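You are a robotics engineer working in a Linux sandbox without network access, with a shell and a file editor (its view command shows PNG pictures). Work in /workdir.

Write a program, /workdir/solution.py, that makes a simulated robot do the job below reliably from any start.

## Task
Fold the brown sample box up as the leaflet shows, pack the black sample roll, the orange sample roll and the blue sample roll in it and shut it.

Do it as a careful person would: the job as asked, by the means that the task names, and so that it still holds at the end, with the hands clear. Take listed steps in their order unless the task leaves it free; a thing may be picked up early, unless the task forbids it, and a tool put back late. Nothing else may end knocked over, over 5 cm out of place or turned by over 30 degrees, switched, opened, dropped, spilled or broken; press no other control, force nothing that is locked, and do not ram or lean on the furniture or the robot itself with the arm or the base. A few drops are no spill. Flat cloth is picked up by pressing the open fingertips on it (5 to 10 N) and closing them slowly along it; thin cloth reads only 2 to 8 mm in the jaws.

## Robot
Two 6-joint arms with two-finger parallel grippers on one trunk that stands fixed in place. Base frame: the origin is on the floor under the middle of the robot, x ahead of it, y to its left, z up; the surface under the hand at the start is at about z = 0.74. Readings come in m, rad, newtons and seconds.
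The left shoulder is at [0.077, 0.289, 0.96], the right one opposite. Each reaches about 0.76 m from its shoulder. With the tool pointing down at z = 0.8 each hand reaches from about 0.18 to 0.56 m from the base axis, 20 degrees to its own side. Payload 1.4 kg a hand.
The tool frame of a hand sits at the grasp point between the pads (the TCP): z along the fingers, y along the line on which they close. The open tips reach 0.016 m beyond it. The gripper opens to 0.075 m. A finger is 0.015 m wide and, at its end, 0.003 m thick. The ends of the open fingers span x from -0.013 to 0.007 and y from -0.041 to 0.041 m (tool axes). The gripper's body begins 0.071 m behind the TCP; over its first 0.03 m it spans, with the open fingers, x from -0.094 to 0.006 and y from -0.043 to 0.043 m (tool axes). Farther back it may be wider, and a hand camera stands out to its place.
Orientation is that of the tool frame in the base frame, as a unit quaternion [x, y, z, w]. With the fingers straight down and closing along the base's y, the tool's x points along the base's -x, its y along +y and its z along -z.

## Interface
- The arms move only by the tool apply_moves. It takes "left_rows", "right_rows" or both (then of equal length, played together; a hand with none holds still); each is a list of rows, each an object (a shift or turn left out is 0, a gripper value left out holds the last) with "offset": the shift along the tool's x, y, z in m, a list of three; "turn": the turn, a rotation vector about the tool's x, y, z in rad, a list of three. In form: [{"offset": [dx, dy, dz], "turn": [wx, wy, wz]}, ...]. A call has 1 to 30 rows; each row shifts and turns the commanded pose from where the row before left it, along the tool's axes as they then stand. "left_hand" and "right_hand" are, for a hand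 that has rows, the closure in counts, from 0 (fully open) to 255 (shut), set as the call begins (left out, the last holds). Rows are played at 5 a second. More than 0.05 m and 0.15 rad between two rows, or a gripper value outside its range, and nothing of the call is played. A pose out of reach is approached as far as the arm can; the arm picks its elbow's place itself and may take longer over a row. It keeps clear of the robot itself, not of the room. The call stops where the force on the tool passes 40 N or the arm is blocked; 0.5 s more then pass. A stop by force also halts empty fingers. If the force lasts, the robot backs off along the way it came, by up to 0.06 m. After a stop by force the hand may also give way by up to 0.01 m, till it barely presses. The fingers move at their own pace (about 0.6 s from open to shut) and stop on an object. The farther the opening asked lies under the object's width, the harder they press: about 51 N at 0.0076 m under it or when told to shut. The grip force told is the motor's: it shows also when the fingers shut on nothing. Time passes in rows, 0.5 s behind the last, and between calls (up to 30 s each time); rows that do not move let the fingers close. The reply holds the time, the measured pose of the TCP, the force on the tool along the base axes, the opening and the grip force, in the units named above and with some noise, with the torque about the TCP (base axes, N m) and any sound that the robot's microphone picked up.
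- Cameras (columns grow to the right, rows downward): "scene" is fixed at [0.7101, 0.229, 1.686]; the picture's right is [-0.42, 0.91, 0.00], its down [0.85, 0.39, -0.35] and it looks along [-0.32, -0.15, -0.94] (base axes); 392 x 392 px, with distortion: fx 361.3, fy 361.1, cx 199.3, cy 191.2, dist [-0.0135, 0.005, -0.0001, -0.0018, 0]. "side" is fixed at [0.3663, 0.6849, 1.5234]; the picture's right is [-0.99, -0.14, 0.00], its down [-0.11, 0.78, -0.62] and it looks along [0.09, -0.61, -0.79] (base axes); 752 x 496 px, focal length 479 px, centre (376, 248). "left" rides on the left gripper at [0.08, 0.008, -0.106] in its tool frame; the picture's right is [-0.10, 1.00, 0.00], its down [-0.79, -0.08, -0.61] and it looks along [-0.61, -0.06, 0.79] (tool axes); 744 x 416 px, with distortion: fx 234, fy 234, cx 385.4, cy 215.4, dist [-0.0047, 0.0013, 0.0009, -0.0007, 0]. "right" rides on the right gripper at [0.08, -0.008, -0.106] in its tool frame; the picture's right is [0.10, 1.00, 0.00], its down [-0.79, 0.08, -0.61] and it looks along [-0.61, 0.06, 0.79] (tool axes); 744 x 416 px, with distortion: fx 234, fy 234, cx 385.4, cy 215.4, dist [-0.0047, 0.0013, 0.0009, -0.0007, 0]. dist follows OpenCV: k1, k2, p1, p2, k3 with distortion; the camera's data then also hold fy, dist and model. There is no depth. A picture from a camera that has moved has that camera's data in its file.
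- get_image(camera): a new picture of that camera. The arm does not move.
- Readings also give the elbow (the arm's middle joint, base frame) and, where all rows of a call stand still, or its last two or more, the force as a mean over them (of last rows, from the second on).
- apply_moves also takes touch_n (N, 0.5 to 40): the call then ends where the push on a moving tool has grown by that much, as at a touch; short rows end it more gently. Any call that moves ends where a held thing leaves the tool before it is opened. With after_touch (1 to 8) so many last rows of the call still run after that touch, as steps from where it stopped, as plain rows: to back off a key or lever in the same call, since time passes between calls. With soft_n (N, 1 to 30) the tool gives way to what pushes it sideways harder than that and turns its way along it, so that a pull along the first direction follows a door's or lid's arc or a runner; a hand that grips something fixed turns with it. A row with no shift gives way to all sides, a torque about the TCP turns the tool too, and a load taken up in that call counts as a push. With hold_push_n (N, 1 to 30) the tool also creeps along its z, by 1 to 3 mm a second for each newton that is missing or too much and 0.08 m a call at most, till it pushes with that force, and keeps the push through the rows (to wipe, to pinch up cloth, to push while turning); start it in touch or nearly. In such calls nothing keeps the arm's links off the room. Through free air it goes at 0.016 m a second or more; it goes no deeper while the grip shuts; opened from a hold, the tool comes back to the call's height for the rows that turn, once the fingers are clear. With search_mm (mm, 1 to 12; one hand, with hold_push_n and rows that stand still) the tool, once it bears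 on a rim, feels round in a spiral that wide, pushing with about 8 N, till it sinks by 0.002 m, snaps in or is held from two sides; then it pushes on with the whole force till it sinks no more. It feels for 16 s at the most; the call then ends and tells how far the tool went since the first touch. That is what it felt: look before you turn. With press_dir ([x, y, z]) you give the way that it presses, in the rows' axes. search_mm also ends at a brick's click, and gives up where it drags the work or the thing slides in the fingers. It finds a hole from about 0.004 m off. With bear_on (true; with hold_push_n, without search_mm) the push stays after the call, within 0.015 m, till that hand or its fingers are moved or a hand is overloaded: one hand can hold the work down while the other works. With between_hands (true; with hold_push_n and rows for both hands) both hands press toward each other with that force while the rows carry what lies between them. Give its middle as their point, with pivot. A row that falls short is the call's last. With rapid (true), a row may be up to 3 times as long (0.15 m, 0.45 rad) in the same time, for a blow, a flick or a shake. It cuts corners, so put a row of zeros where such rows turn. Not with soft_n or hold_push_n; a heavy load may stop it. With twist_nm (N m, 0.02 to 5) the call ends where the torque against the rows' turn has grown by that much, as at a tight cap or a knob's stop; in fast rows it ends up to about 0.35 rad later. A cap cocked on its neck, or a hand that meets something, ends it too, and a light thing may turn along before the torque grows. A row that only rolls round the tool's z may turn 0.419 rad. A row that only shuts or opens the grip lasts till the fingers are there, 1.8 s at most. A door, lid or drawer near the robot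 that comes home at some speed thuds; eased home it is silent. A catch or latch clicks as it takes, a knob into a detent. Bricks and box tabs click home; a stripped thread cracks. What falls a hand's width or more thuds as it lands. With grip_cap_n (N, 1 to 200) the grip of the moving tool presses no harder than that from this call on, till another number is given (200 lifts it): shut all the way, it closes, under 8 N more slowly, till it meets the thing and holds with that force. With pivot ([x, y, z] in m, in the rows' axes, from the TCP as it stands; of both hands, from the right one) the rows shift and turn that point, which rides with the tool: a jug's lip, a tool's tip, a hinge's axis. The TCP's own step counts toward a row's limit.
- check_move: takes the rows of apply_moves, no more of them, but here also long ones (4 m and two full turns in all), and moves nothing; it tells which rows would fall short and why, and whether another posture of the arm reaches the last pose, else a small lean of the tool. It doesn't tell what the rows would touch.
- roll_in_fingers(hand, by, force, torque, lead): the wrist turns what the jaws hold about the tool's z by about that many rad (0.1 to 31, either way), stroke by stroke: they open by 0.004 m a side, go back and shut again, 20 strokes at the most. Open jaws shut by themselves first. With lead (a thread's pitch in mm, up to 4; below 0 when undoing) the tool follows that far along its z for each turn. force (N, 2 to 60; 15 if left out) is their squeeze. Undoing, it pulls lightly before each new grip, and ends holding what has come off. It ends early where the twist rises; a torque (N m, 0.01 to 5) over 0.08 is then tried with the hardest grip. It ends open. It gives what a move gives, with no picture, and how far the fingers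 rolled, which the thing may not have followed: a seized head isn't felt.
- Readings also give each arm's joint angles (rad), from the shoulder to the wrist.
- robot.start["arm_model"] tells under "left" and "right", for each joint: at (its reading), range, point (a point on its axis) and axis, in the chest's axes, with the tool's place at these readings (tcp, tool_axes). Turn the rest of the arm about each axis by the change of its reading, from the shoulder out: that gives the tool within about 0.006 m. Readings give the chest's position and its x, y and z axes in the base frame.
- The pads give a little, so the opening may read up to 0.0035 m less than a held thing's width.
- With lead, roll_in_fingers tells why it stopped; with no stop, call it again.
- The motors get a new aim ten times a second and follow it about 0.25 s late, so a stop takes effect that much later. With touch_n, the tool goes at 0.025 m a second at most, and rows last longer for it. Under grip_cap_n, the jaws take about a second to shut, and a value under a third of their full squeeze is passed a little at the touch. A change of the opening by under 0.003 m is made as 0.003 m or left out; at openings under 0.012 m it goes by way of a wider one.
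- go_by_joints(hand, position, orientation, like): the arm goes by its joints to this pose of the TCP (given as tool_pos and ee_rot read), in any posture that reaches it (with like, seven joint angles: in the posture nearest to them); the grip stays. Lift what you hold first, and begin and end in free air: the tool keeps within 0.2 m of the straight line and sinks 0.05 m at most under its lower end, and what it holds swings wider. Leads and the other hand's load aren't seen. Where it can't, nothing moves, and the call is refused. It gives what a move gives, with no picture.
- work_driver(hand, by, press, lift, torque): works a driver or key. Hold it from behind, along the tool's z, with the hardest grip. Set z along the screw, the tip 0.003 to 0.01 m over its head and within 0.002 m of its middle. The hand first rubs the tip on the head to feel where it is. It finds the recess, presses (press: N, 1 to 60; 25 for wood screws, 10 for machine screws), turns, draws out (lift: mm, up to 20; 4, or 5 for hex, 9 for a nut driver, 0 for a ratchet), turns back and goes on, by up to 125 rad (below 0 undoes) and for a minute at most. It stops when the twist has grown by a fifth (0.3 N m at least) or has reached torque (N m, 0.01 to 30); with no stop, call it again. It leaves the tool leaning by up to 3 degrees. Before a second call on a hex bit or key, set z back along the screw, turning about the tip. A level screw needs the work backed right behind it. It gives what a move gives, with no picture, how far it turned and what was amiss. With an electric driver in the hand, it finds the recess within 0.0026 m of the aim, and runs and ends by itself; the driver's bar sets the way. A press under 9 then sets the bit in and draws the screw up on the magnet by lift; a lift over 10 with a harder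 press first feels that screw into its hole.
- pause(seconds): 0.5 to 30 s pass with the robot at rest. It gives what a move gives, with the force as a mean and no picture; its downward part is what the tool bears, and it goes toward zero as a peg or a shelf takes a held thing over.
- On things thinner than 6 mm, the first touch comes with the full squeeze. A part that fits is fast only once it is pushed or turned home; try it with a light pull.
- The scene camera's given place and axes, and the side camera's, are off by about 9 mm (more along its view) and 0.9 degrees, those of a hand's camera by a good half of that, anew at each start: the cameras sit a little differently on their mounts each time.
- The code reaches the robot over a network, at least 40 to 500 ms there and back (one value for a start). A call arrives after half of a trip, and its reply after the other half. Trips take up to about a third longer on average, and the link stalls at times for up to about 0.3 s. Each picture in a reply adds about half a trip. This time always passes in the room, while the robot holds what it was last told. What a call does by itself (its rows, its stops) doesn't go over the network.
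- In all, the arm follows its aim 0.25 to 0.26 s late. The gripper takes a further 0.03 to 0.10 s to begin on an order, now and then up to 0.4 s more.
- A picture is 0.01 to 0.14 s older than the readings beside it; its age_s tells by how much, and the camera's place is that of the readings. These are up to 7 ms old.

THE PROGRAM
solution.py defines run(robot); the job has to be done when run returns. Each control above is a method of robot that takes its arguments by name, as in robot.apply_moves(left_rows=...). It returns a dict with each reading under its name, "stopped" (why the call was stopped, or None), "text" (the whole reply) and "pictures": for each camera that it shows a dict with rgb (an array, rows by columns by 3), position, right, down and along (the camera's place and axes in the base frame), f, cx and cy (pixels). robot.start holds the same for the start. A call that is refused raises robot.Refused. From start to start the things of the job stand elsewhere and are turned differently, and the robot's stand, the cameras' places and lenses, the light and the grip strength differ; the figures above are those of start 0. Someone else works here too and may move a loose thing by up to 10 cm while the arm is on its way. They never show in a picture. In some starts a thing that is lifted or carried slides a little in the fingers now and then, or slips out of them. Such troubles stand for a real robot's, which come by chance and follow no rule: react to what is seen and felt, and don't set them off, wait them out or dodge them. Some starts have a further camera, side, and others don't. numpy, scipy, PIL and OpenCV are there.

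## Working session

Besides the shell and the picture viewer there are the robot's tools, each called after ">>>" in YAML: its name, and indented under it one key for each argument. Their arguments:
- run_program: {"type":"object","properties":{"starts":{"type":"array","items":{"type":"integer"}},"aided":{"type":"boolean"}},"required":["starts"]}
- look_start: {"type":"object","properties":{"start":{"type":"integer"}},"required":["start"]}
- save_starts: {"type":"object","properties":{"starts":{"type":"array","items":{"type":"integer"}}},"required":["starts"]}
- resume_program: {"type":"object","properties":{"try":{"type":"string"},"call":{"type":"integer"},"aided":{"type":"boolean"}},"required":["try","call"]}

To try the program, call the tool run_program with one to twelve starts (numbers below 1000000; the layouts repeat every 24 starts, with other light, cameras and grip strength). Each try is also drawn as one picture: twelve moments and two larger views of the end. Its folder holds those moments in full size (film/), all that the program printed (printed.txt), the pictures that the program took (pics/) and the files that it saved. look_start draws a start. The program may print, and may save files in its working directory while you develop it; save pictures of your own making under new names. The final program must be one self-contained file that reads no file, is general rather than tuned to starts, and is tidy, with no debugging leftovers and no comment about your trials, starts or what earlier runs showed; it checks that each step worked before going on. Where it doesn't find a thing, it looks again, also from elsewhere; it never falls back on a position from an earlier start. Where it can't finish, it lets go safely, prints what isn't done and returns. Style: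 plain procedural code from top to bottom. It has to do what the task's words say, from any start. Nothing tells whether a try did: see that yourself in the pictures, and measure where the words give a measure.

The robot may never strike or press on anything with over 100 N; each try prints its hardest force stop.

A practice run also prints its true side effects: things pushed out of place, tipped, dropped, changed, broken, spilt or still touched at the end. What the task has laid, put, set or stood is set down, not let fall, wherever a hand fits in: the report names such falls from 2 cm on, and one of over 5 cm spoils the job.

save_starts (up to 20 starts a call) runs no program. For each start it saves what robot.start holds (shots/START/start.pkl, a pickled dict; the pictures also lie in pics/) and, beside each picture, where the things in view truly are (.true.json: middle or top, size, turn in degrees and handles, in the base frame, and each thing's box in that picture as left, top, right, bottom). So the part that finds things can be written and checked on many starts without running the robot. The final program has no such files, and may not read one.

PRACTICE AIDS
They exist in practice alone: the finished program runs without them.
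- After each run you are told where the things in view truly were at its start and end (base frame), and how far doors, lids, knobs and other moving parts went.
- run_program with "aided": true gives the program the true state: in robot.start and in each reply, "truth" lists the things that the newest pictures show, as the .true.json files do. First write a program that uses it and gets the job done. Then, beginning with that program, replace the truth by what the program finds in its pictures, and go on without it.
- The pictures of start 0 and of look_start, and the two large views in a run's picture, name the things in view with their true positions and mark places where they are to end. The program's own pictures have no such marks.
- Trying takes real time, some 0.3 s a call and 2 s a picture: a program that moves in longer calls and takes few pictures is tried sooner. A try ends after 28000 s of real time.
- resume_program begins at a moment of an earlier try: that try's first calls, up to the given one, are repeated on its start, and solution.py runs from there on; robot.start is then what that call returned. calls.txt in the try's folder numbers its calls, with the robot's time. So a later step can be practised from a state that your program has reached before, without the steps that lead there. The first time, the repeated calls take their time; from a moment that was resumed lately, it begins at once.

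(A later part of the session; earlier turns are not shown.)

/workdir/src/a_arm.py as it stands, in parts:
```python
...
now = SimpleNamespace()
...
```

```bash
cd /workdir && cat src/f_front.py src/g_lid.py
```

```text
# ------------------------------------------------------------------ the front wall

STRIP = ('front wall', 'wall top', 'inner wall')
ROLL_WIDTH, ROLL_AT = 0.05, -0.036
LOCKED, SPRUNG = dict(zip(STRIP, (89, 79, 100))), dict(zip(STRIP, (55, 50, 55)))

# the folds of the strip; the tool's lean; the push along v and z
ROLL_OVER = [(21, 0, 0, 20, 0, 0), (36, 1, 1, 28, 0, 1), (55, 3, 2, 28, 1, 1), (76, 6, 4, 25, 2, 0), (88, 14, 9, 20, 3, -1),
             (89, 35, 12, 14, 3, -3), (89, 55, 12, 8, 2, -5)]


def tipping_ways():
    """Ways to hold a side wall and tip the box forward about its front crease."""
    tips = np.array([spin(X, angle, np.array([0, -0.0866, 0])) for angle in np.linspace(0, 55, 6)])
    grips = wall_grips([(slant, v) for v in (-0.045, -0.033) for slant in (22, 12, 32, 0)])
    return np.concatenate([grips[:, None] @ BACK, tips @ grips[:, None]], 1)


def tip_box():
    """Tip the box onto its front wall: the table bends that wall, which then stays off the table."""
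    move_box_for(('right', tipping_ways()))
    tools = tipping_ways()[best_way('right', tipping_ways())[0], 1:]
    park('left')
    take('right', side_at(tools[0]), tools[0])
    move('right', *[pushing('right', tool, -min(3 + i, 6) * Z) for i, tool in enumerate(tools[1:])], turn_step=0.07)
    wait(8)
    move('right', *[command_for('right', tool) for tool in tools[::-1]])
    expect(10, {'front wall': 28})
    carry_for('right', tools[0], *roll_over_needs())
    let_go('right', tools[0], 0.03)


def roll_over_ways():
    """The finger that is nearer to the lid follows one spot of the inner wall; the other ends outside the front wall."""
    ways = []
    for pitch in (25, 18, 32):
        tools = [tip_at(carried(frame('inner wall', dict(zip(STRIP, folds))), (ROLL_AT, -0.16, 0)),
                        spin(X, lean) @ downward(0, pitch), TIP + Y * (ROLL_WIDTH / 2 + 0.001))
                 for *folds, lean, _, _ in ROLL_OVER]
        pinch, aside = [tip_at((ROLL_AT, -0.0832, z), downward(0, each)) for z, each in ((0.009, pitch), (0.015, 38))]
        start = shift(0, -0.025, 0) @ tools[0]
        ways.append([shift(0.06 * Z) @ start, start, *tools, pinch, aside, shift(0.06 * Z) @ aside])
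    return np.array(ways)


def top_press_ways():
    tools = np.array([tip_at((0.064, -0.081, 0.041), downward(yaw, pitch))
                      for yaw, pitch in ((-70, 0), (-70, -10), (65, -12), (65, -20))])
    return np.stack([tools, shift(0.025, 0.04, 0.05) @ tools, shift(-0.03 * Z) @ tools], 1)


def roll_over_needs():
    ways = roll_over_ways()
    return [('right', ways[:, [1, 3, 5, 7, 9, 10]]), ('left', top_press_ways()), ('left', top_press_ways()[:, :2], ways[0, -2]),
            ('left', floor_holds(0.025))]


def press_wall_top():
    """Press on the wall top, a little farther in or out each time, till the tabs click into their slots."""
    tool, vantage, _ = top_press_ways()[best_way('left', top_press_ways()[:, :2], other_arm('left'))[0]]
    withdraw('left')
    approach('left', vantage, 0)
    for offset in (0, -0.004, 0.004, -0.008, 0.008):
        aim = shift(offset * Y) @ tool
        settle('left', command_for('left', shift(0.014 * Z) @ aim))
        for push in (5, 12, 19, 25):
            move('left', pushing('left', aim, -push * Z), step=0.008)
            if now.clicked or tip_in_box('left')[2] < 0.026:
                break
        move('left', command_for('left', shift(0.02 * Z) @ aim))
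        if now.clicked:
            break
    move('left', command_for('left', vantage))


def push_inner_wall_down(top, bottom):
    """Down from where the finger has got to, no harder than it takes; if the ears are in the way, also backward."""
    top = shift((tip_in_box('right') - carried(top, TIP)) * Y) @ top
    low, high = carried(np.array([bottom, top]), TIP)[:, 2]
    effort, height = 8, tip_in_box('right')[2]
    while effort < 28 and height > low + 0.004:
        tool = blend(bottom, top, np.interp(height - 0.006, (low, high), (0, 1)))
        move('right', pushing('right', tool, [0, min(0.7 * (18 - effort), 1), -min(effort, 18)]), step=0.012)
        before, height = height, tip_in_box('right')[2]
        effort = effort + 3 if height > before - 0.003 else max(effort - 1.5, 6)
    if height > 0.024:
        raise Stuck('the inner wall does not pass the ears')


def roll_front_wall_over():
    """One finger leads the strip up and over the ears, the jaws pinch it shut, and the other hand presses it home."""
    move_box_for(*roll_over_needs())
    way = roll_over_ways()[best_way('right', roll_over_ways())[0]]
    above, start, *tools, pinch, aside, clear = way
    hold_down('left', floor_holds(0.025), way, -25 * Z)
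    approach('right', above, ROLL_WIDTH)
    move('right', command_for('right', start), step=0.01)
    correct('right', command_for('right', start), 4)
    now.clicked = False
    for tool, stage in zip(tools, ROLL_OVER):
        move('right', pushing('right', tool, [0, *stage[-2:]]), step=0.012)
    push_inner_wall_down(tools[-1], pinch)
    move('right', *[command_for('right', pinch)] * 5, **jaws('right', 0))
    if not 0.0065 < opening('right') < 0.013:
        raise Stuck('the pinch did not bring the inner wall to the front wall')
    set_jaws('right', 0, 14)
    move('right', command_for('right', aside))
    expect(3, {**dict.fromkeys(SIDES, 89), **dict.fromkeys(FRONT_EARS, 90), **dict(zip(STRIP, (90, 73, 107)))})
    if not now.clicked:
        press_wall_top()
    expect(3, LOCKED if now.clicked else SPRUNG)
    set_jaws('right', 0.03 if now.clicked else 0.075, rows=3)
    move('right', reading('right'), command_for('right', clear))


def front_wall_holds():
    overlook('left', STRIP[:1])
    if now.clicked and now.folds['front wall'] > 75 or best_match(now.view, now.seen['left'], SPRUNG, LOCKED):
        expect(1, {**dict.fromkeys(SIDES, 89), **dict.fromkeys(FRONT_EARS, 90), **LOCKED})
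        return True
    return False


# ------------------------------------------------------------------ the back wall, and the lid's wings and flap

LID, WINGS = ('back wall', 'lid'), ('right lid wing', 'left lid wing')
NOSE = spin(X, 25, np.array([0, -0.088, 0]))
FLAP_REST = 76, 85
FLAP_GRIPS = grips_on((0, 0.3), -90 + np.array([0, 15, -15, 30, -30]))


def lid_tilt():
    return now.folds['back wall'] + now.folds['lid']


def front_holds():
    tools = np.array([tip_at((u, -0.083, 0.018), downward(yaw, pitch)) for pitch in (15, 0, 28)
                      for u in (0, -0.03) for yaw in (0, 180)])
    return np.stack([tools, tools @ BACK, shift(-0.015 * Z) @ tools, NOSE @ tools], 1)


def hold_front(*needs):
    """Grip the finished front wall, carry the box to where it suits the needs, and press it on the table."""
    if now.hold is None:
        move_box_for(('right', front_holds()))
        park('left')
        tool = front_holds()[best_way('right', front_holds())[0], 0]
        take('right', 'floor', tool)
        now.hold = tool
    needs = (*needs, ('right', np.array([[now.hold, shift(-0.015 * Z) @ now.hold, NOSE @ now.hold]])))
    if better_place(*needs) is not None:
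        move('right', command_for('right', now.hold))
        look('right')
        carry_for('right', now.hold, *needs)
    bear_down()


def bear_down():
    move('right', pushing('right', now.hold, -14 * Z), step=0.012)


def release_front():
    move('right', reading('right'))
    let_go('right', in_box('right'), 0.03)
    now.hold = None


def led(panel, grip, tilts, angles, pulls=0.0):
    """Tool poses that lead a held panel through tilts of the lid and angles of its own, and pull the lid taut."""
    return [shift(0, pull * cos(tilt), pull * sin(tilt))
            @ frame(panel, {**now.folds, 'back wall': tilt - now.folds['lid'], panel: angle}) @ grip
            for tilt, angle, pull in np.broadcast(tilts, angles, pulls)]


def with_ends(tools):
    return [tools[0] @ BACK, *tools, tools[-1] @ BACK]


def swing_ways():
    """A slack lid would bend at its own crease, and not at the back wall's."""
    first = NOSE @ frame('lid flap', {**now.folds, 'lid flap': now.folds['lid flap'] + SLACK})
    tilts, pulls = (45, 58, 70, 83, 97, 80, 62), np.array([5, 10, 14, 14, 14, 10, 3]) / 1000
    return np.array([with_ends([first @ grip, *led('lid flap', grip, tilts, 0, pulls)]) for grip in FLAP_GRIPS])


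def raise_back_wall():
    """The right hand tips the box forward, so that the left can take the lid by its flap and swing it up."""
    hold_front(('left', swing_ways()))
    way = swing_ways()[best_way('left', swing_ways(), other_arm('left'))[0]]
    move('right', *[command_for('right', shift(0.003 * Z) @ blend(now.hold, NOSE @ now.hold, part)) for part in (0, 1)])
    flat, now.box = now.box, now.box @ NOSE
    expect(5, {panel: now.folds[panel] for panel in LID})
    take('left', 'lid flap', inverse(NOSE) @ way[1], 0.04)
    now.seen['left'], now.box = now.seen['left'] @ inverse(NOSE), flat
    move('left', command_for('left', blend(way[1], way[2], 0.5)))
    move('right', command_for('right', now.hold))
    bear_down()
    overbend('left', way, 30, 8)
    expect(8, {'back wall': 36, 'lid': 10, 'lid flap': 0})
    let_go('left', way[-2])


def lid_is_up(tilt):
    overlook('left', LID)
    return lid_tilt() > tilt and now.folds['back wall'] > 28 - 5 * now.attempt


def wing_ways(wing, last):
    su, first = np.sign(PANELS[wing][1][0]), now.folds[wing] + 10
    turns = [*(first + (last - first) * np.array([0, 0.2, 0.4, 0.6, 0.8, 1, 0.8])), rest_after(wing, last)]
    grips = [grips_on((0.094 * su, 0.257), [-90 - su * slant])[int((su > 0) == camera_in)]
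             for camera_in, slant in ((True, 20), (True, 10), (True, 30), (True, 0), (False, 35), (False, 48))]
    return np.array([with_ends(led(wing, grip, lid_tilt() + rise * np.array([0, 0.5, 0.9, 1, 1, 1, 1, 0.6]), turns))
                     for grip in grips for rise in (15, 0, 30)])


def flap_ways(last):
    rest, pulls = rest_after('lid flap', last), np.array([0, 4, 6, 6, 6, 6, 4, 0]) / 1000
    turns = [*np.linspace(now.folds['lid flap'] + SLACK, last, 6), (last + rest) / 2, rest]
    return np.array([with_ends(led('lid flap', grip, [*np.linspace(lid_tilt(), low, 6), low + 5, min(lid_tilt(), low + 15)],
                                   turns, pulls)) for low in (38, 30, 22) for grip in FLAP_GRIPS])


def fold_in_air(panel, ways, last):
    """Take a panel of the raised lid by its faces, turn it well past square and keep it there a while."""
    hold_front(('left', ways[:, ::2]), ('left', ways))
    way = ways[best_way('left', ways, other_arm('left'))[0]]
    take('left', panel, way[1], 0.045)
    overbend('left', way, 30 if last > 125 else 0.5, 8)
    expect(8, {panel: rest_after(panel, last), **{each: now.folds[each] for each in LID}})
    let_go('left', way[-2])


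def fold_wings(enough):
    for wing in [wing for wing in WINGS if now.folds[wing] < enough]:
        aim = OVERBENT + 2 + 2 * now.attempt
        if now.folds[wing] < 40 and rate_places(('left', wing_ways(wing, aim)[:, ::2]), ('right', front_holds())).max() < 0.3:
            fold_in_air(wing, wing_ways(wing, 100), 100)
            overlook('left', WINGS)
        fold_in_air(wing, wing_ways(wing, aim), aim)
        overlook('left', WINGS)


def fold_flap():
    """The flap is left a little short of square: its spring against the front wall is what keeps the lid shut."""
    aim = 52 if now.folds['lid flap'] > FLAP_REST[1] else 135 + 3 * now.attempt
    fold_in_air('lid flap', flap_ways(aim), aim)


# ------------------------------------------------------------------ pushing the lid

LID_PUSHES = [(lean, aside) for lean in (48, 38) for aside in (10, 0, 25)]


def lid_push(first, last, lean, aside):
    """The shut fingers follow one spot on the back of the lid: their poses, and the directions in which they push."""
    tools, pushes = [], []
    for tilt in np.arange(first, last + 1, 3):
        back = min(0.8 * tilt, 86)
        lid = frame('lid', {'back wall': back, 'lid': tilt - back})
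        leant = np.interp(tilt, (60, 130), (lean, 22))
        spot = (0, 0.25, -0.002 - 0.04 * max(sin(110 - tilt - leant), 0))
        tools.append(tip_at(carried(lid, spot), spin(-X, leant) @ downward(0, aside)))
        pushes.append(lid[:3, :3] @ (Z - np.interp(tilt, (60, 100, 140, 175), (0, 0.5, 0.5, 0)) * Y))
    return np.array(tools), np.array(pushes)


def lid_push_ways():
    ways = [lid_push(35, 180, *each)[0][::8] for each in LID_PUSHES]
    return np.array([[shift(0, 0.06, 0.07) @ way[0], shift(0.03 * Y) @ way[0], *way] for way in ways])


def push_lid(last):
    """Push the lid forward, as hard as the hand's lag asks for, till it is there or sticks. The poses so far."""
    tools, pushes = lid_push(min(lid_tilt(), 110), last, *LID_PUSHES[best_way('left', lid_push_ways())[0]])
    approach('left', shift(0, 0.06, 0.07) @ tools[0], 0)
    move('left', command_for('left', shift(0.035 * Y) @ tools[0]))
    tips, done, force, stride, most = carried(tools, TIP), 0, 2, 4, 6
    for _ in tools:
        aim = min(done + stride, len(tools) - 1)
        move('left', pushing('left', tools[aim], force * pushes[aim]), step=0.015)
        before, tip = done, tip_in_box('left')
        done = np.linalg.norm(tips[:aim + stride] - tip, axis=1).argmin()
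        if done >= len(tools) - 2 or (force >= most and done <= before):
            break
        force = np.clip(force + np.clip(200 * (tips[aim] - tip) @ pushes[aim], -2, 2), 0, most)
    return tools[:done + 1]


def leave_lid(tools):
    """Back along the way that the lid was pushed, so that it cannot spring."""
    move('left', *[command_for('left', shift(0.004 * Z) @ tool) for tool in tools[::-3]],
         command_for('left', shift(0, 0.05, 0.05) @ tools[0]), step=0.02)


def stop_ways():
    tools = np.array([tip_at((0, -0.094, 0.014), leaning(yaw, -90 + aside, lean))
                      for lean in (35, 25) for aside in (0, -25, 25) for yaw in (0, 90, 45)])
    return np.stack([tools, shift(0, -0.02, 0.06) @ tools], 1)


def closing_needs():
    return [('left', lid_push_ways()), ('right', stop_ways())]


def bend_lid_up():
    """While the box is still held, bend the lid well forward, so that it will stand up out of the way."""
    hold_front(*closing_needs(), *[('right', packing_ways(slot)) for slot in SLOTS])
    tools = push_lid(124)
    wait(30)
    leave_lid(tools)
    expect(8, {'back wall': 47, 'lid': 13})


def tuck_flap(stop):
    """The flap stands on the front wall: push it in, ever harder, till the lid sinks under the left hand."""
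    settle('right', command_for('right', shift(0, -0.003, 0.036) @ stop), 4)
    ready, inward = now.command['right'], now.box[:3, 1]
    height = tip_in_box('left')[2]
    for push in range(0, 23, 2):
        move('right', loaded('right', shift(0.012 * inward) @ ready, push * inward), step=0.008)
        if tip_in_box('left')[2] < height - 0.007:
            break
    move('right', ready)


def shut_lid():
    """The right fingers keep the box from sliding while the left hand pushes the lid over and down."""
    if better_place(*closing_needs()) is not None:
        hold_front(*closing_needs())
        release_front()
    stop, above = stop_ways()[best_way('right', stop_ways())[0]]
    approach('right', above, 0)
    settle('right', command_for('right', stop), 4)
    tools = push_lid(180)
    if tip_in_box('left')[2] < 0.08:
        if tip_in_box('left')[2] > 0.05:
            tuck_flap(stop)
        down = shift(0, 0, 0.038 - carried(tools[-1], TIP)[2]) @ tools[-1]
        move('left', pushing('left', down, -6 * Z), step=0.008)
        wait(30)
        if tip_in_box('left')[2] < 0.047:
            move('left', command_for('left', down), command_for('left', shift(0.03 * Z) @ down), step=0.003)
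            tools = tools[len(tools) // 3:]
    leave_lid(tools)
    move('right', command_for('right', above))


def lid_is_shut():
    """First from afar, since the lid may have sprung up; then from near by."""
    for hand in SIGN:
        park(hand)
    best_match(picture('scene'), now.box, *[dict(zip(LID, folds)) for folds in ((88, 90), (54, 57), (52, 38), (42, 18))])
    overlook('left', LID)
    return lid_tilt() > 171
```

```bash
cd /workdir && cat src/h_rolls.py src/i_run.py src/z_dev.py tools/dry.py exp/i1.py
```

```text
# ------------------------------------------------------------------ the rolls

SLOTS = ((0, 0.035), (0.035, -0.03), (-0.035, -0.03))
ASIDE = grid(np.arange(0.28, 0.6, 0.02), (-0.32, -0.34, -0.36), [TABLE])
AROUND = grid(np.arange(-0.05, 0.051, 0.003), np.arange(-0.05, 0.051, 0.003), [0])


def roll_grips(pitches, yaws=(0, 20, -20, 40, -40, 60, -60, 90, -90)):
    """Ways to grip a roll, about its foot: at it and above it."""
    tools = np.array([tip_at((0.008 + pitch / 1e4) * Z, downward(yaw, pitch)) for pitch in pitches for yaw in yaws])
    return np.stack([tools, shift(0.07 * Z) @ tools], 1)


def rate_grips(ways, spots):
    return rate('right', np.array([shift(spot) for spot in spots]), ways)


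def locate_roll(roll):
    """Find a roll on the table: from above it, or else with the right hand's camera from several places."""
    park('right')
    for camera, y in (('scene', None), ('right', None), ('right', -0.25), ('right', -0.05)):
        if y:
            travel('right', shift(0.38, y, 0.93) @ downward(0), 0.9)
        spot, like = find_roll(picture(camera), roll, CELLS[now.inside.ravel() > 0])
        if like > 0.62:
            now.rolls[roll] = spot
            return
    raise Stuck(f'no camera shows the {roll} roll')


def see_roll(roll, spot):
    view = picture('right')
    spot, like = find_roll(view, roll, spot + AROUND)
    if like < 0.4:
        raise Stuck(f'the {roll} roll is not where it should be')
    return shift(fit_roll(view, roll, spot))


def pick_roll(roll, ways, later=0.5):
    """Grip the roll by the way that suits best, now and later. Gives that grip, and the roll's foot as the hand saw it."""
    spot = now.rolls[roll]
    others = [other + ROLL_RADIUS * CIRCLE + z * Z for name, other in now.rolls.items() if name != roll for z in (0.01, 0.025)]
    gaps = clearance(shift(spot) @ ways[:, 0], 0.075, np.vstack([*others, carried(now.box, surface(now.folds)) - 0.006 * Z]))
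    suits = np.minimum(rate_grips(ways, [spot])[0], later)
    suits += (suits > 0.05) * (1 + np.minimum(gaps, 0.008).clip(-0.01) / 0.015) - rank(ways)
    grip, above = ways[suits.argmax()]
    set_jaws('right', 0.075, rows=1)
    travel('right', command_for('right', above, shift(spot)))
    first = see_roll(roll, spot)
    settle('right', command_for('right', shift(0.03 * Z) @ grip, first))
    foot = see_roll(roll, first[:3, 3])
    if np.linalg.norm((foot - first)[:2, 3]) > 0.015:
        raise Stuck(f'the {roll} roll has moved')
    correct('right', command_for('right', grip, foot), 4)
    set_jaws('right', 0, 15, 6)
    if not holds_roll('right'):
        raise Stuck(f'the fingers missed the {roll} roll')
    return grip, foot


def set_roll_down(tool):
    """Lower the held roll till it bears on what is under it, open the jaws a little and rise."""
    correct('right', shift(0.012 * Z) @ tool, 4)
    move('right', loaded('right', shift(-0.014 * Z) @ now.command['right'], -3 * Z), step=0.008)
    move('right', reading('right'))
    set_jaws('right', 0.066)
    withdraw('right')


def set_aside(roll):
    """Carry a roll, low over the table, to a free spot on the right where the hand can take it upright."""
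    ways, spot = roll_grips((0, 15, 28, 38, 44, 50)), now.rolls[roll]
    free = [(on_map(now.inside, ASIDE) - 0.04) / 0.03, (apart(ASIDE) - 0.05) / 0.03,
            rate_grips(roll_grips((0, 15)), ASIDE).max(1) - 0.2,
            *[(np.linalg.norm(ASIDE - other, axis=1) - 0.075) / 0.03 for name, other in now.rolls.items() if name != roll]]
    free = np.minimum(np.min(free, 0), 0.4)
    grip, foot = pick_roll(roll, ways, np.minimum(rate_grips(ways, ASIDE), free[:, None]).max(0))
    worth = np.minimum(rate_grips(np.array([[grip]]), ASIDE)[:, 0], free)
    goal = ASIDE[(worth - 0.5 * np.linalg.norm(ASIDE - spot, axis=1)).argmax()]
    here, there = command_for('right', grip, foot), command_for('right', grip, shift(*goal[:2], foot[2, 3]))
    move('right', shift(0.04 * Z) @ here, shift(0.04 * Z) @ there, step=0.02)
    set_roll_down(there)
    now.rolls[roll] = goal


def easy_to_take(spot):
    return rate_grips(roll_grips((0, 15)), [spot]).max() > 0.2


def clear_rolls():
    for roll, spot in sorted(now.rolls.items(), key=lambda each: each[1][0]):
        if spot[1] > -0.275 or not easy_to_take(spot):
            set_aside(roll)


def rolls_are_clear():
    for roll in ROLLS:
        locate_roll(roll)
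    return all(spot[1] < -0.265 for spot in now.rolls.values())


def packing_ways(slot, pitches=(0, 15)):
    return shift(*slot, CARD) @ roll_grips(pitches, (0, 15, -15))


def pack(roll, slot):
    """Carry a roll low up to the box, lift it just over the front wall and set it down on the floor."""
    if now.hold is not None:
        release_front()
    if better_place(('right', packing_ways(slot))) is not None:
        hold_front(*closing_needs(), ('right', packing_ways(slot)))
        release_front()
    park('left')
    locate_roll(roll)
    if not easy_to_take(now.rolls[roll]):
        set_aside(roll)
    pitch = max((0, 15), key=lambda pitch: min(best_way('right', packing_ways(slot, [pitch]))[1], 0.3,
                                               rate_grips(roll_grips([pitch]), [now.rolls[roll]]).max()))
    tool = packing_ways(slot, [pitch])[best_way('right', packing_ways(slot, [pitch]))[0], 0]
    grip, foot = pick_roll(roll, roll_grips([pitch]))
    now.seen['right'] = shift(0, 0, foot[2, 3] - TABLE) @ now.box
    before = shift(0, -0.15 - slot[1], 0) @ tool
    move('right', command_for('right', shift(0.038 * Z) @ grip, foot), command_for('right', shift(0.035 * Z) @ before), step=0.02)
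    look('right', afresh=True)
    correct('right', command_for('right', shift(0.05 * Z) @ before), 4)
    move('right', trailed('right', command_for('right', shift(0.05 * Z) @ tool), 4), step=0.02)
    look('right')
    correct('right', command_for('right', shift(0.04 * Z) @ tool), 4)
    set_roll_down(command_for('right', tool))


def is_packed(roll):
    overlook('right', ['floor'])
    spots = carried(now.seen['right'], grid(np.arange(-0.056, 0.057, 0.003), np.arange(-0.056, 0.063, 0.003), [CARD]))
    if find_roll(now.view, roll, spots)[1] < 0.4:
        return False
    del now.rolls[roll]
    return True


# ------------------------------------------------------------------ the job

ATTEMPTS = 5


def get_ready(robot):
    """Measure the fingers in their cameras, find the blank and chart the table."""
    now.robot, now.reply = robot, robot.start
    now.command = {hand: reading(hand) for hand in SIGN}
    now.cast, now.seen, now.rolls, now.hold, now.clicked, now.attempt, now.lost = {}, {}, {}, None, False, 0, False
    now.folds, now.doubts = dict.fromkeys(NAMES[1:], 0), dict.fromkeys(NAMES[1:], 0.3)
    now.inside, now.apart, now.scene_fix = np.ones(MAP_SHAPE), np.ones(MAP_SHAPE), np.eye(4)
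    views = {camera: view_of(camera, robot.start['pictures'][camera]) for camera in CAMERAS}
    now.tips = {hand: find_tips(hand, views[hand]) for hand in SIGN}
    views = [hide_arms(view, camera) for camera, view in views.items()]
    now.box = lying_at(place_of(find_box(views[0], ANYWHERE)[0]))
    survey()
    chart_table(align(views + [picture(camera) for camera in CAMERAS]))
    now.doubts = dict.fromkeys(NAMES[1:], 1.5)


def let_all_go():
    """Set down what is held, open the jaws and draw both hands back."""
    now.hold = None
    for hand in SIGN:
        move(hand, reading(hand))
    if holds_roll('right'):
        drop = carried(reading('right') @ shift(now.tips['right']), TIP)[2] - TABLE - 0.008
        move('right', shift(-drop * Z) @ reading('right'), step=0.008)
    for hand in SIGN:
        if reading(hand)[2, 3] < 0.94:
            set_jaws(hand, 0.075 if opening(hand) > 0.012 else 0.025)
            move(hand, reading(hand) @ BACK, shift(0.03 * Z) @ reading(hand) @ BACK, step=0.015)


def carry_out(words, panels, action, check):
    """Do one step and check it. After a mishap: let go, look at everything anew and try again."""
    for now.attempt in range(ATTEMPTS):
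        try:
            if now.lost:
                let_all_go()
                expect(30, {panel: now.folds[panel] for panel in panels})
                survey()
                now.lost = False
                if check():
                    return
            action()
            if check():
                return
            print(f'To {words} did not work at once.')
        except (Stuck, now.robot.Refused) as trouble:
            print(f'Trouble when trying to {words}: {trouble}')
            now.lost = True
    raise Stuck(f'I could not {words}')


def fold_pack_and_shut():
    carry_out('find the rolls', (), lambda: [locate_roll(roll) for roll in ROLLS], lambda: len(now.rolls) == len(ROLLS))
    carry_out('move the rolls out of the way', (), clear_rolls, rolls_are_clear)
    carry_out('fold the side walls up', SIDES + BACK_EARS + FRONT_EARS, fold_sides, lambda: stand('left', SIDES, *SIDES_SQUARE))
    carry_out('fold the back ears in', BACK_EARS, lambda: fold_ears('left', BACK_EARS, 150, 82),
              lambda: stand('right', BACK_EARS, 82))
    carry_out('fold the front ears in', FRONT_EARS, lambda: fold_ears('right', FRONT_EARS, 144, 78),
              lambda: stand('left', FRONT_EARS, 78))
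    carry_out('raise the front wall', STRIP, tip_box, lambda: stand('right', STRIP[:1], 20))
    carry_out('roll the inner wall over', STRIP, roll_front_wall_over, front_wall_holds)
    carry_out('raise the back wall', LID, raise_back_wall, lambda: lid_is_up(35))
    carry_out("fold the lid's wings in", LID + WINGS, lambda: fold_wings(84), lambda: stand('left', WINGS, 84))
    carry_out("fold the lid's flap in", (*LID, 'lid flap'), fold_flap, lambda: stand('left', ['lid flap'], *FLAP_REST))
    carry_out('stand the lid up', LID, bend_lid_up, lambda: lid_is_up(48))
    for roll, slot in zip(ROLLS, SLOTS):
        carry_out(f'pack the {roll} roll', (), lambda: pack(roll, slot), lambda: is_packed(roll))
    carry_out('shut the lid', LID, shut_lid, lid_is_shut)


def run(robot):
    try:
        get_ready(robot)
        fold_pack_and_shut()
    except Stuck as why:
        print(f'The job is not done: {why}, nor any step after that.')
    for _ in range(2):
        try:
            if now.lost or now.hold is not None:
                let_all_go()
            for hand in SIGN:
                park(hand)
            return
        except (Stuck, robot.Refused):
            now.lost = True


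# ================= development overlay: only logs
import pickle, base64, time, builtins
np.set_printoptions(precision=3, suppress=True, linewidth=200)
SH={'left side':'LS','right side':'RS','left front ear':'LFE','right front ear':'RFE','left back ear':'LBE','right back ear':'RBE','front wall':'FW','wall top':'WT','inner wall':'IW','back wall':'BW','lid':'LID','lid flap':'FL','left lid wing':'LW','right lid wing':'RW'}
TR = {}; DRY = False; DEV = SimpleNamespace(step=0, first=0, last=99, tmax=2400, sights=[], fresh=set(), t0=time.process_time())
class Enough(Exception): pass
class Spy:
    def __init__(s, robot, n): s.r = robot; s.n = n; s.start = robot.start; s.Refused = robot.Refused; s.note(robot.start, 'start')
    def note(s, r, name):
        tr = r.get('truth')
        if tr:
            new = {t['name'].replace('brown sample box', '').strip(): t for t in (tr['things'] if isinstance(tr, dict) else tr)}; TR.update(new); DEV.fresh = set(new)
            if 'lid' in new and 'back wall' not in new and '' in new and not new['']['tilt'] > 6: guess_bw()
        with open('log.pkl', 'ab') as f: pickle.dump((s.n, name, {k: v for k, v in r.items() if k not in ('pictures', 'truth')}, dict(getattr(now, 'command', {})), dict(TR)), f)
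        ex = [l for l in r['text'].split('\n') if l and not l.startswith(('left_', 'right_', 'chest', 't:', 'stopped')) and 'allow a turn' not in l and 'stops so far' not in l]
        if name not in ('get_image', 'start', 'pause') and (ex or r['stopped']): print('   |', s.n, name[:2], str(r['stopped'] or '')[:80], ' / '.join(ex)[:150])
    def __getattr__(s, name):
        def call(**kw):
            if now.reply['t'] > DEV.tmax: raise Enough
            s.n += 1; r = getattr(s.r, name)(**kw); s.note(r, name); return r
        return call
def guess_bw():
    p = carried(inverse(tbox()), TR['lid']['pivot']); TR['back wall'] = {'now': float(np.degrees(np.arctan2(p[2] - 0.0015 - 2 * (TR['']['centre'][2] - 0.7415), p[1] - 0.0866)))}; DEV.fresh.add('back wall')
def tfolds(): return {k: TR[k]['now'] if k in TR else 0 for k in SH}
def tbox(): return lying_at([*TR['']['centre'][:2], TR['']['yaw']])
def ints(v): return str(np.round(v).astype(int).tolist()).replace(' ', '')
def state(every=False):
    T = tfolds() if TR else now.folds; s = []
    for k in SH:
        t, e = T[k], now.folds[k]; new = k in DEV.fresh or not TR
        if (every and max(abs(t), abs(e)) > 2.5) or abs(t - DEV.told.get(k, 0)) > 3.5 or (new and abs(t - e) > 5):
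            s.append(f'{SH[k]}{t:.0f}' + ('' if new else '?') + (f'/{e:.0f}' if abs(t - e) > 1.5 else '')); DEV.told[k] = t
    return ' '.join(s)
DEV.told = {}
def tell(tag='', hand=None, every=False):
    s = f"{now.robot.n} t{now.reply['t']:.0f} {tag} {state(every)} box{ints(place_of(tbox() if '' in TR else now.box) * [1000, 1000, 1])}"
    if '' in TR: s += (' tilt%d' % TR['']['tilt'] if TR['']['tilt'] > 2 else '') + ' e' + ints((place_of(now.box) - place_of(tbox())) * [1000, 1000, 1])
    if hand in now.seen: s += f" tip{ints(tip_in_box(hand) * 1000)} w{opening(hand) * 1000:.1f} F{ints(now.box[:3, :3].T @ now.reply[hand + '_contact_force'])}"
    print(s)
def print(*a):
    if DRY: return builtins.print(*a)
    with open('out.txt', 'a') as f: builtins.print(*[round(x, 2) if isinstance(x, float) else x for x in a], file=f)
    if a and isinstance(a[0], str) and a[0].startswith(('The job', 'Trouble', 'To ', 'END')): builtins.print(a[0][:150])
def snapshot(): return {k: v for k, v in vars(now).items() if k not in ('robot', 'reply', 'view')}
def mark(name): pickle.dump((now.robot.n, snapshot(), TR, DEV.step), open(f'state_{name}.pkl', 'wb'))
def traced(name, hand=None):
    f = globals()[name]
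    def g(*a, **k):
        r = f(*a, **k); tell(' ' + name + ''.join(' ' + SH.get(x, x) for x in a if isinstance(x, str) and x not in SIGN), a[0] if a and isinstance(a[0], str) and a[0] in SIGN else hand); return r
    globals()[name] = g
_look, _see, _carry_out, _ready, _run, _best, _see_roll, _locate = look, see_box, carry_out, get_ready, run, best_way, see_roll, locate_roll
def see_box(*a):
    r = _see(*a); DEV.sights.append(r[-1]); return r
def look(hand, afresh=False):
    DEV.sights = []; before = pickle.dumps({k: v for k, v in snapshot().items() if k not in ('inside', 'apart')}); r = _look(hand, afresh)
    with open('looks.pkl', 'ab') as f: pickle.dump((now.robot.n, hand, afresh, before, now.reply | {'pictures': None, 'truth': None}, dict(TR), set(DEV.fresh), r, dict(now.folds), now.seen[hand], DEV.sights), f)
    if not r or max(DEV.sights) < 0.7: tell(f'  LOOK {r} q{np.round(DEV.sights, 2).tolist()}', hand)
    return r
def best_way(hand, ways, near=None):
    r = _best(hand, ways, near); import sys; who = sys._getframe(1).f_code.co_name
    if r[1] < 0.15 and who[0] != '<' and who != 'best_ear_way': print('   poor way', who, hand, r[0], round(r[1], 2))
    return r
def roll_error(roll, spot): return ints((spot - TR[roll + ' sample roll']['centre'] + 0.0125 * Z) * 1000) if roll + ' sample roll' in TR else ''
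def see_roll(roll, spot):
    r = _see_roll(roll, spot); print('  see_roll', now.robot.n, roll, ints(r[:3, 3] * 1000), 'e', roll_error(roll, r[:3, 3])); return r
def locate_roll(roll):
    _locate(roll); print('  locate', roll, ints(now.rolls[roll] * 1000), 'e', roll_error(roll, now.rolls[roll]))
def carry_out(words, *a):
    DEV.step += 1
    if DEV.step <= DEV.first: return
    if DEV.step > DEV.last: raise Enough
    _carry_out(words, *a); tell(f'== {DEV.step} {words} a{now.attempt} cpu{time.process_time() - DEV.t0:.0f}:', every=True); mark(DEV.step)
def get_ready(robot):
    if not STATE:
        now.reply = robot.start; _ready(Spy(robot, 0)); return tell('ready')
    n, st, tr, DEV.first = pickle.loads(base64.b64decode(STATE)); now.scene_fix = np.eye(4); vars(now).update(st); TR.update(tr); DEV.told = tfolds()
    now.reply = robot.start; now.robot = Spy(robot, n)
    if 'left_tool_pos' not in now.reply: now.reply = now.robot.r.pause(seconds=0.5)
def run(robot):
    try: _run(robot)
    except Enough: pass
    print(f"END step {DEV.step} t{now.reply['t']:.0f} " + state(True))
for n in 'drag_to hold_down take carry_for overbend let_go nudge_blank heave_blank overlook survey press_wall_top pick_roll set_roll_down push_lid leave_lid tuck_flap let_all_go'.split():
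    traced(n, {'nudge_blank': 'left', 'heave_blank': 'left', 'push_lid': 'left', 'tuck_flap': 'left', 'press_wall_top': 'right', 'pick_roll': 'right'}.get(n))
# dry.py START: run solution.py on a kinematic fake robot; the first look uses the saved start pictures
import sys,pickle,os,numpy as np,time,json
os.makedirs('/tmp/dry'+sys.argv[1],exist_ok=True); os.chdir('/tmp/dry'+sys.argv[1]); G={}; exec(open('/workdir/solution.py').read(),G); now=G['now']; R=G['Rotation']
st=pickle.load(open(f'/workdir/shots/{sys.argv[1]}/start.pkl','rb')); st.pop('truth',0)
T={t['name']:t for t in json.load(open(f'/workdir/shots/{sys.argv[1]}/pics/000_scene.true.json'))['things']}
class Fake:
    class Refused(Exception): pass
    def __init__(s):
        s.T={h:G['pose_of'](st[h+'_tool_pos'],R.from_quat(st[h+'_ee_rot']).as_matrix()) for h in G['SIGN']}; s.w={h:.075 for h in s.T}; s.t=0; s.cap=200; s.start=st; s.said={}
    def rep(s,text=''):
        r={'stopped':None,'text':text,'t':s.t}
        for h,T in s.T.items(): r.update({h+'_tool_pos':T[:3,3].copy(),h+'_ee_rot':R.from_matrix(T[:3,:3]).as_quat(),h+'_opening':s.w[h] or (.05 if s.cap==15 and h=='right' else .008),h+'_grasp_force':0 if s.w[h] else 20,h+'_contact_force':np.zeros(3)})
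        return r
    def say(s,what,h,g):
        f=sys._getframe(2); names=[]
        while f: names.append(f.f_code.co_name); f=f.f_back
        names=[n for n in names if n not in ('g','call','play','move','<lambda>')]
        if s.said.get(what,-9)<s.t-3: print('   !!!',what,h,round(g,3),names[:3]); s.said[what]=s.t
    def apply_moves(s,**k):
        s.cap=k.get('grip_cap_n',s.cap); free='travel' in [sys._getframe(i).f_code.co_name for i in range(1,5)]
        for h in s.T:
            if h+'_hand' in k: s.w[h]=.075*(1-k[h+'_hand']/255)
            for row in k.get(h+'_rows',[]):
                s.T[h]=s.T[h]@G['pose_of'](row['offset'],R.from_rotvec(row.get('turn',[0,0,0])).as_matrix()); s.t+=.2
                o=G['OTHER'][h]; g=G['gap_between'](G['posture'](h,s.T[h])[2],G['arm_balls'](o,s.T[o]))
                if g<0: s.say('arms',h,g)
                if free:
                    g=G['clearance'](s.T[h]@G['shift'](now.tips[h]),s.w[h],G['carried'](now.box,G['surface'](now.folds)))
                    if g<.006: s.say('card',h,g)
        s.t+=.8; return s.rep('click' if 'press_wall_top' in [sys._getframe(i).f_code.co_name for i in range(1,6)] else '')
    def pause(s,seconds): s.t+=seconds; return s.rep()
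def look(h,afresh=False): now.seen[h]=now.box; now.view=None; return True
G['look']=look; G['survey']=lambda:None; ct=G['chart_table']; G['chart_table']=lambda v:ct(v[:3]); G['picture']=lambda c:None
G['locate_roll']=lambda r:now.rolls.setdefault(r,np.array([*T[r+' sample roll']['centre'][:2],.74])); G['see_roll']=lambda r,s:G['shift'](s); G['find_roll']=lambda *a:(0,1)
tb=G['tip_in_box']; G['tip_in_box']=lambda h:tb(h)*[1,1,.3 if sys._getframe(1).f_code.co_name in('roll_front_wall_over','shut_lid') else 1]
tell=G['tell']; G['tell']=lambda tag='',h=None,every=False: tell(tag,None,False) if tag.split()[0] in ('==','carry_for','drag_to') or '-v' in sys.argv else None
mv=G['move']
def move(h,*p,**k):
    mv(h,*p,**k)
    if now.command[h] is not p[-1]: print('   !!! short',h,sys._getframe(1).f_code.co_name,sys._getframe(2).f_code.co_name,G['posture'](h,p[-1])[0].round(2),'%.3f'%G['posture'](h,p[-1])[1])
G['move']=move; G['DRY']=True; G['print']=lambda *a:None if 'click' in str(a) else print(*a); G['run'](Fake())
ATTEMPTS = 3; DEV.tmax = 1700
_r2 = get_ready
def get_ready(robot):
    _r2(robot)
    if not DRY:
        a = reading('left'); t = now.reply['t']; relax('left'); print('relax', ints((reading('left') - a)[:3, 3] * 1e4), now.reply['t'] - t); park('left'); print(ints((reading('left') - a)[:3, 3] * 1e4))
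```

```bash
cd /workdir && python3 - <<'E'
s=open('tools/dry.py').read()
s=s.replace("ct=G['chart_table']; G['chart_table']=lambda v:ct(v[:3]);","al=G['align']; G['align']=lambda v:al(v[:3]); G['best_match']=lambda v,b,*c:(now.folds.update(c[-1] if len(c)==2 else c[0]),1)[1];")
s=s.replace("in('roll_front_wall_over','shut_lid')","in('shut_lid',)")
s=s.replace("s.cap=k.get('grip_cap_n',s.cap);","s.cap=k.get('grip_cap_n',s.cap);")
open('tools/dry.py','w').write(s)
E
./mk - && (timeout 280 python3 tools/dry.py 0 > /tmp/d0.txt 2>&1 & timeout 280 python3 tools/dry.py 18 > /tmp/d18.txt 2>&1; wait); cut -c1-170 /tmp/d0.txt | tail -50; echo; cut -c1-170 /tmp/d18.txt | tail -50
```

```text
0 t0 == 1 find the rolls a0 cpu6:  box[409,147,-11]
33 t56 == 2 move the rolls out of the way a0 cpu6:  box[409,147,-11]
41 t71  drag_to  box[390,155,5]
70 t142  carry_for LS35 RS80 box[415,105,5]
74 t170  carry_for RS88 RFE-18 RBE-18 box[478,80,5]
83 t187  carry_for LS88 box[378,55,50]
87 t215  carry_for LFE-18 LBE-18 box[390,80,-5]
91 t224 == 3 fold the side walls up a0 cpu13:  box[390,80,-5]
   poor way overlook right 4 0.12
121 t315 == 4 fold the back ears in a0 cpu14: LBE90 RBE90 box[390,80,-5]
128 t333  carry_for  box[378,-20,15]
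159 t424 == 5 fold the front ears in a0 cpu16: LFE86 RFE86 box[378,-20,15]
169 t456  carry_for FW28 box[390,55,10]
173 t467 == 6 raise the front wall a0 cpu18:  box[390,55,10]
204 t521 == 7 roll the inner wall over a0 cpu18: LFE90 RFE90 FW89 WT79 IW100 box[390,55,10]
226 t591 == 8 raise the back wall a0 cpu19: BW36 LID10 box[390,55,10]
228 t594  carry_for  box[390,55,30]
243 t655  carry_for RW90 box[415,55,-20]
258 t682  carry_for LW59 box[428,55,10]
272 t738 == 9 fold the lid's wings in a0 cpu34: LW90 box[428,55,10]
285 t789 == 10 fold the lid's flap in a0 cpu34: FL80 box[428,55,10]
287 t792  carry_for  box[390,30,5]
301 t847 == 11 stand the lid up a0 cpu36: BW47 box[390,30,5]
321 t881 == 12 pack the black roll a0 cpu37:  box[390,30,5]
337 t908 == 13 pack the orange roll a0 cpu37:  box[390,30,5]
353 t935 == 14 pack the blue roll a0 cpu37:  box[390,30,5]
378 t1012 == 15 shut the lid a0 cpu38: BW88 LID90 box[390,30,5]
END step 15 t1015 LS89 RS89 LFE90 RFE90 LBE90 RBE90 FW89 WT79 IW100 BW88 LID90 FL80 LW90 RW90

0 t0 == 1 find the rolls a0 cpu5:  box[443,85,37]
33 t56 == 2 move the rolls out of the way a0 cpu6:  box[443,85,37]
62 t125  carry_for LS35 RS80 box[440,80,35]
66 t152  carry_for RS88 RFE-18 RBE-18 box[440,80,35]
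75 t167  carry_for LS88 box[403,55,55]
79 t196  carry_for LFE-18 LBE-18 box[403,80,-5]
83 t205 == 3 fold the side walls up a0 cpu11:  box[403,80,-5]
113 t297 == 4 fold the back ears in a0 cpu11: LBE90 RBE90 box[403,80,-5]
120 t314  carry_for  box[378,-20,15]
151 t406 == 5 fold the front ears in a0 cpu13: LFE86 RFE86 box[378,-20,15]
161 t439  carry_for FW28 box[390,55,10]
165 t449 == 6 raise the front wall a0 cpu15:  box[390,55,10]
196 t504 == 7 roll the inner wall over a0 cpu16: LFE90 RFE90 FW89 WT79 IW100 box[390,55,10]
218 t573 == 8 raise the back wall a0 cpu16: BW36 LID10 box[390,55,10]
220 t577  carry_for  box[390,55,30]
235 t638  carry_for RW90 box[415,55,-20]
250 t665  carry_for LW59 box[428,55,10]
264 t721 == 9 fold the lid's wings in a0 cpu31: LW90 box[428,55,10]
277 t772 == 10 fold the lid's flap in a0 cpu31: FL80 box[428,55,10]
279 t775  carry_for  box[390,30,5]
293 t830 == 11 stand the lid up a0 cpu34: BW47 box[390,30,5]
313 t866 == 12 pack the black roll a0 cpu34:  box[390,30,5]
329 t894 == 13 pack the orange roll a0 cpu35:  box[390,30,5]
345 t921 == 14 pack the blue roll a0 cpu35:  box[390,30,5]
370 t998 == 15 shut the lid a0 cpu36: BW88 LID90 box[390,30,5]
END step 15 t1002 LS89 RS89 LFE90 RFE90 LBE90 RBE90 FW89 WT79 IW100 BW88 LID90 FL80 LW90 RW90
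```

```bash
cd /workdir && ls runs | tail -12 && echo 'ATTEMPTS = 3; DEV.tmax = 1650' > exp/i2.py && ./mk i2
```

```text
065_start7
065_start8
066_start0
066_start13
066_start14
066_start16
066_start18
066_start22
066_start3
066_start7
067_start3
068_start3
```

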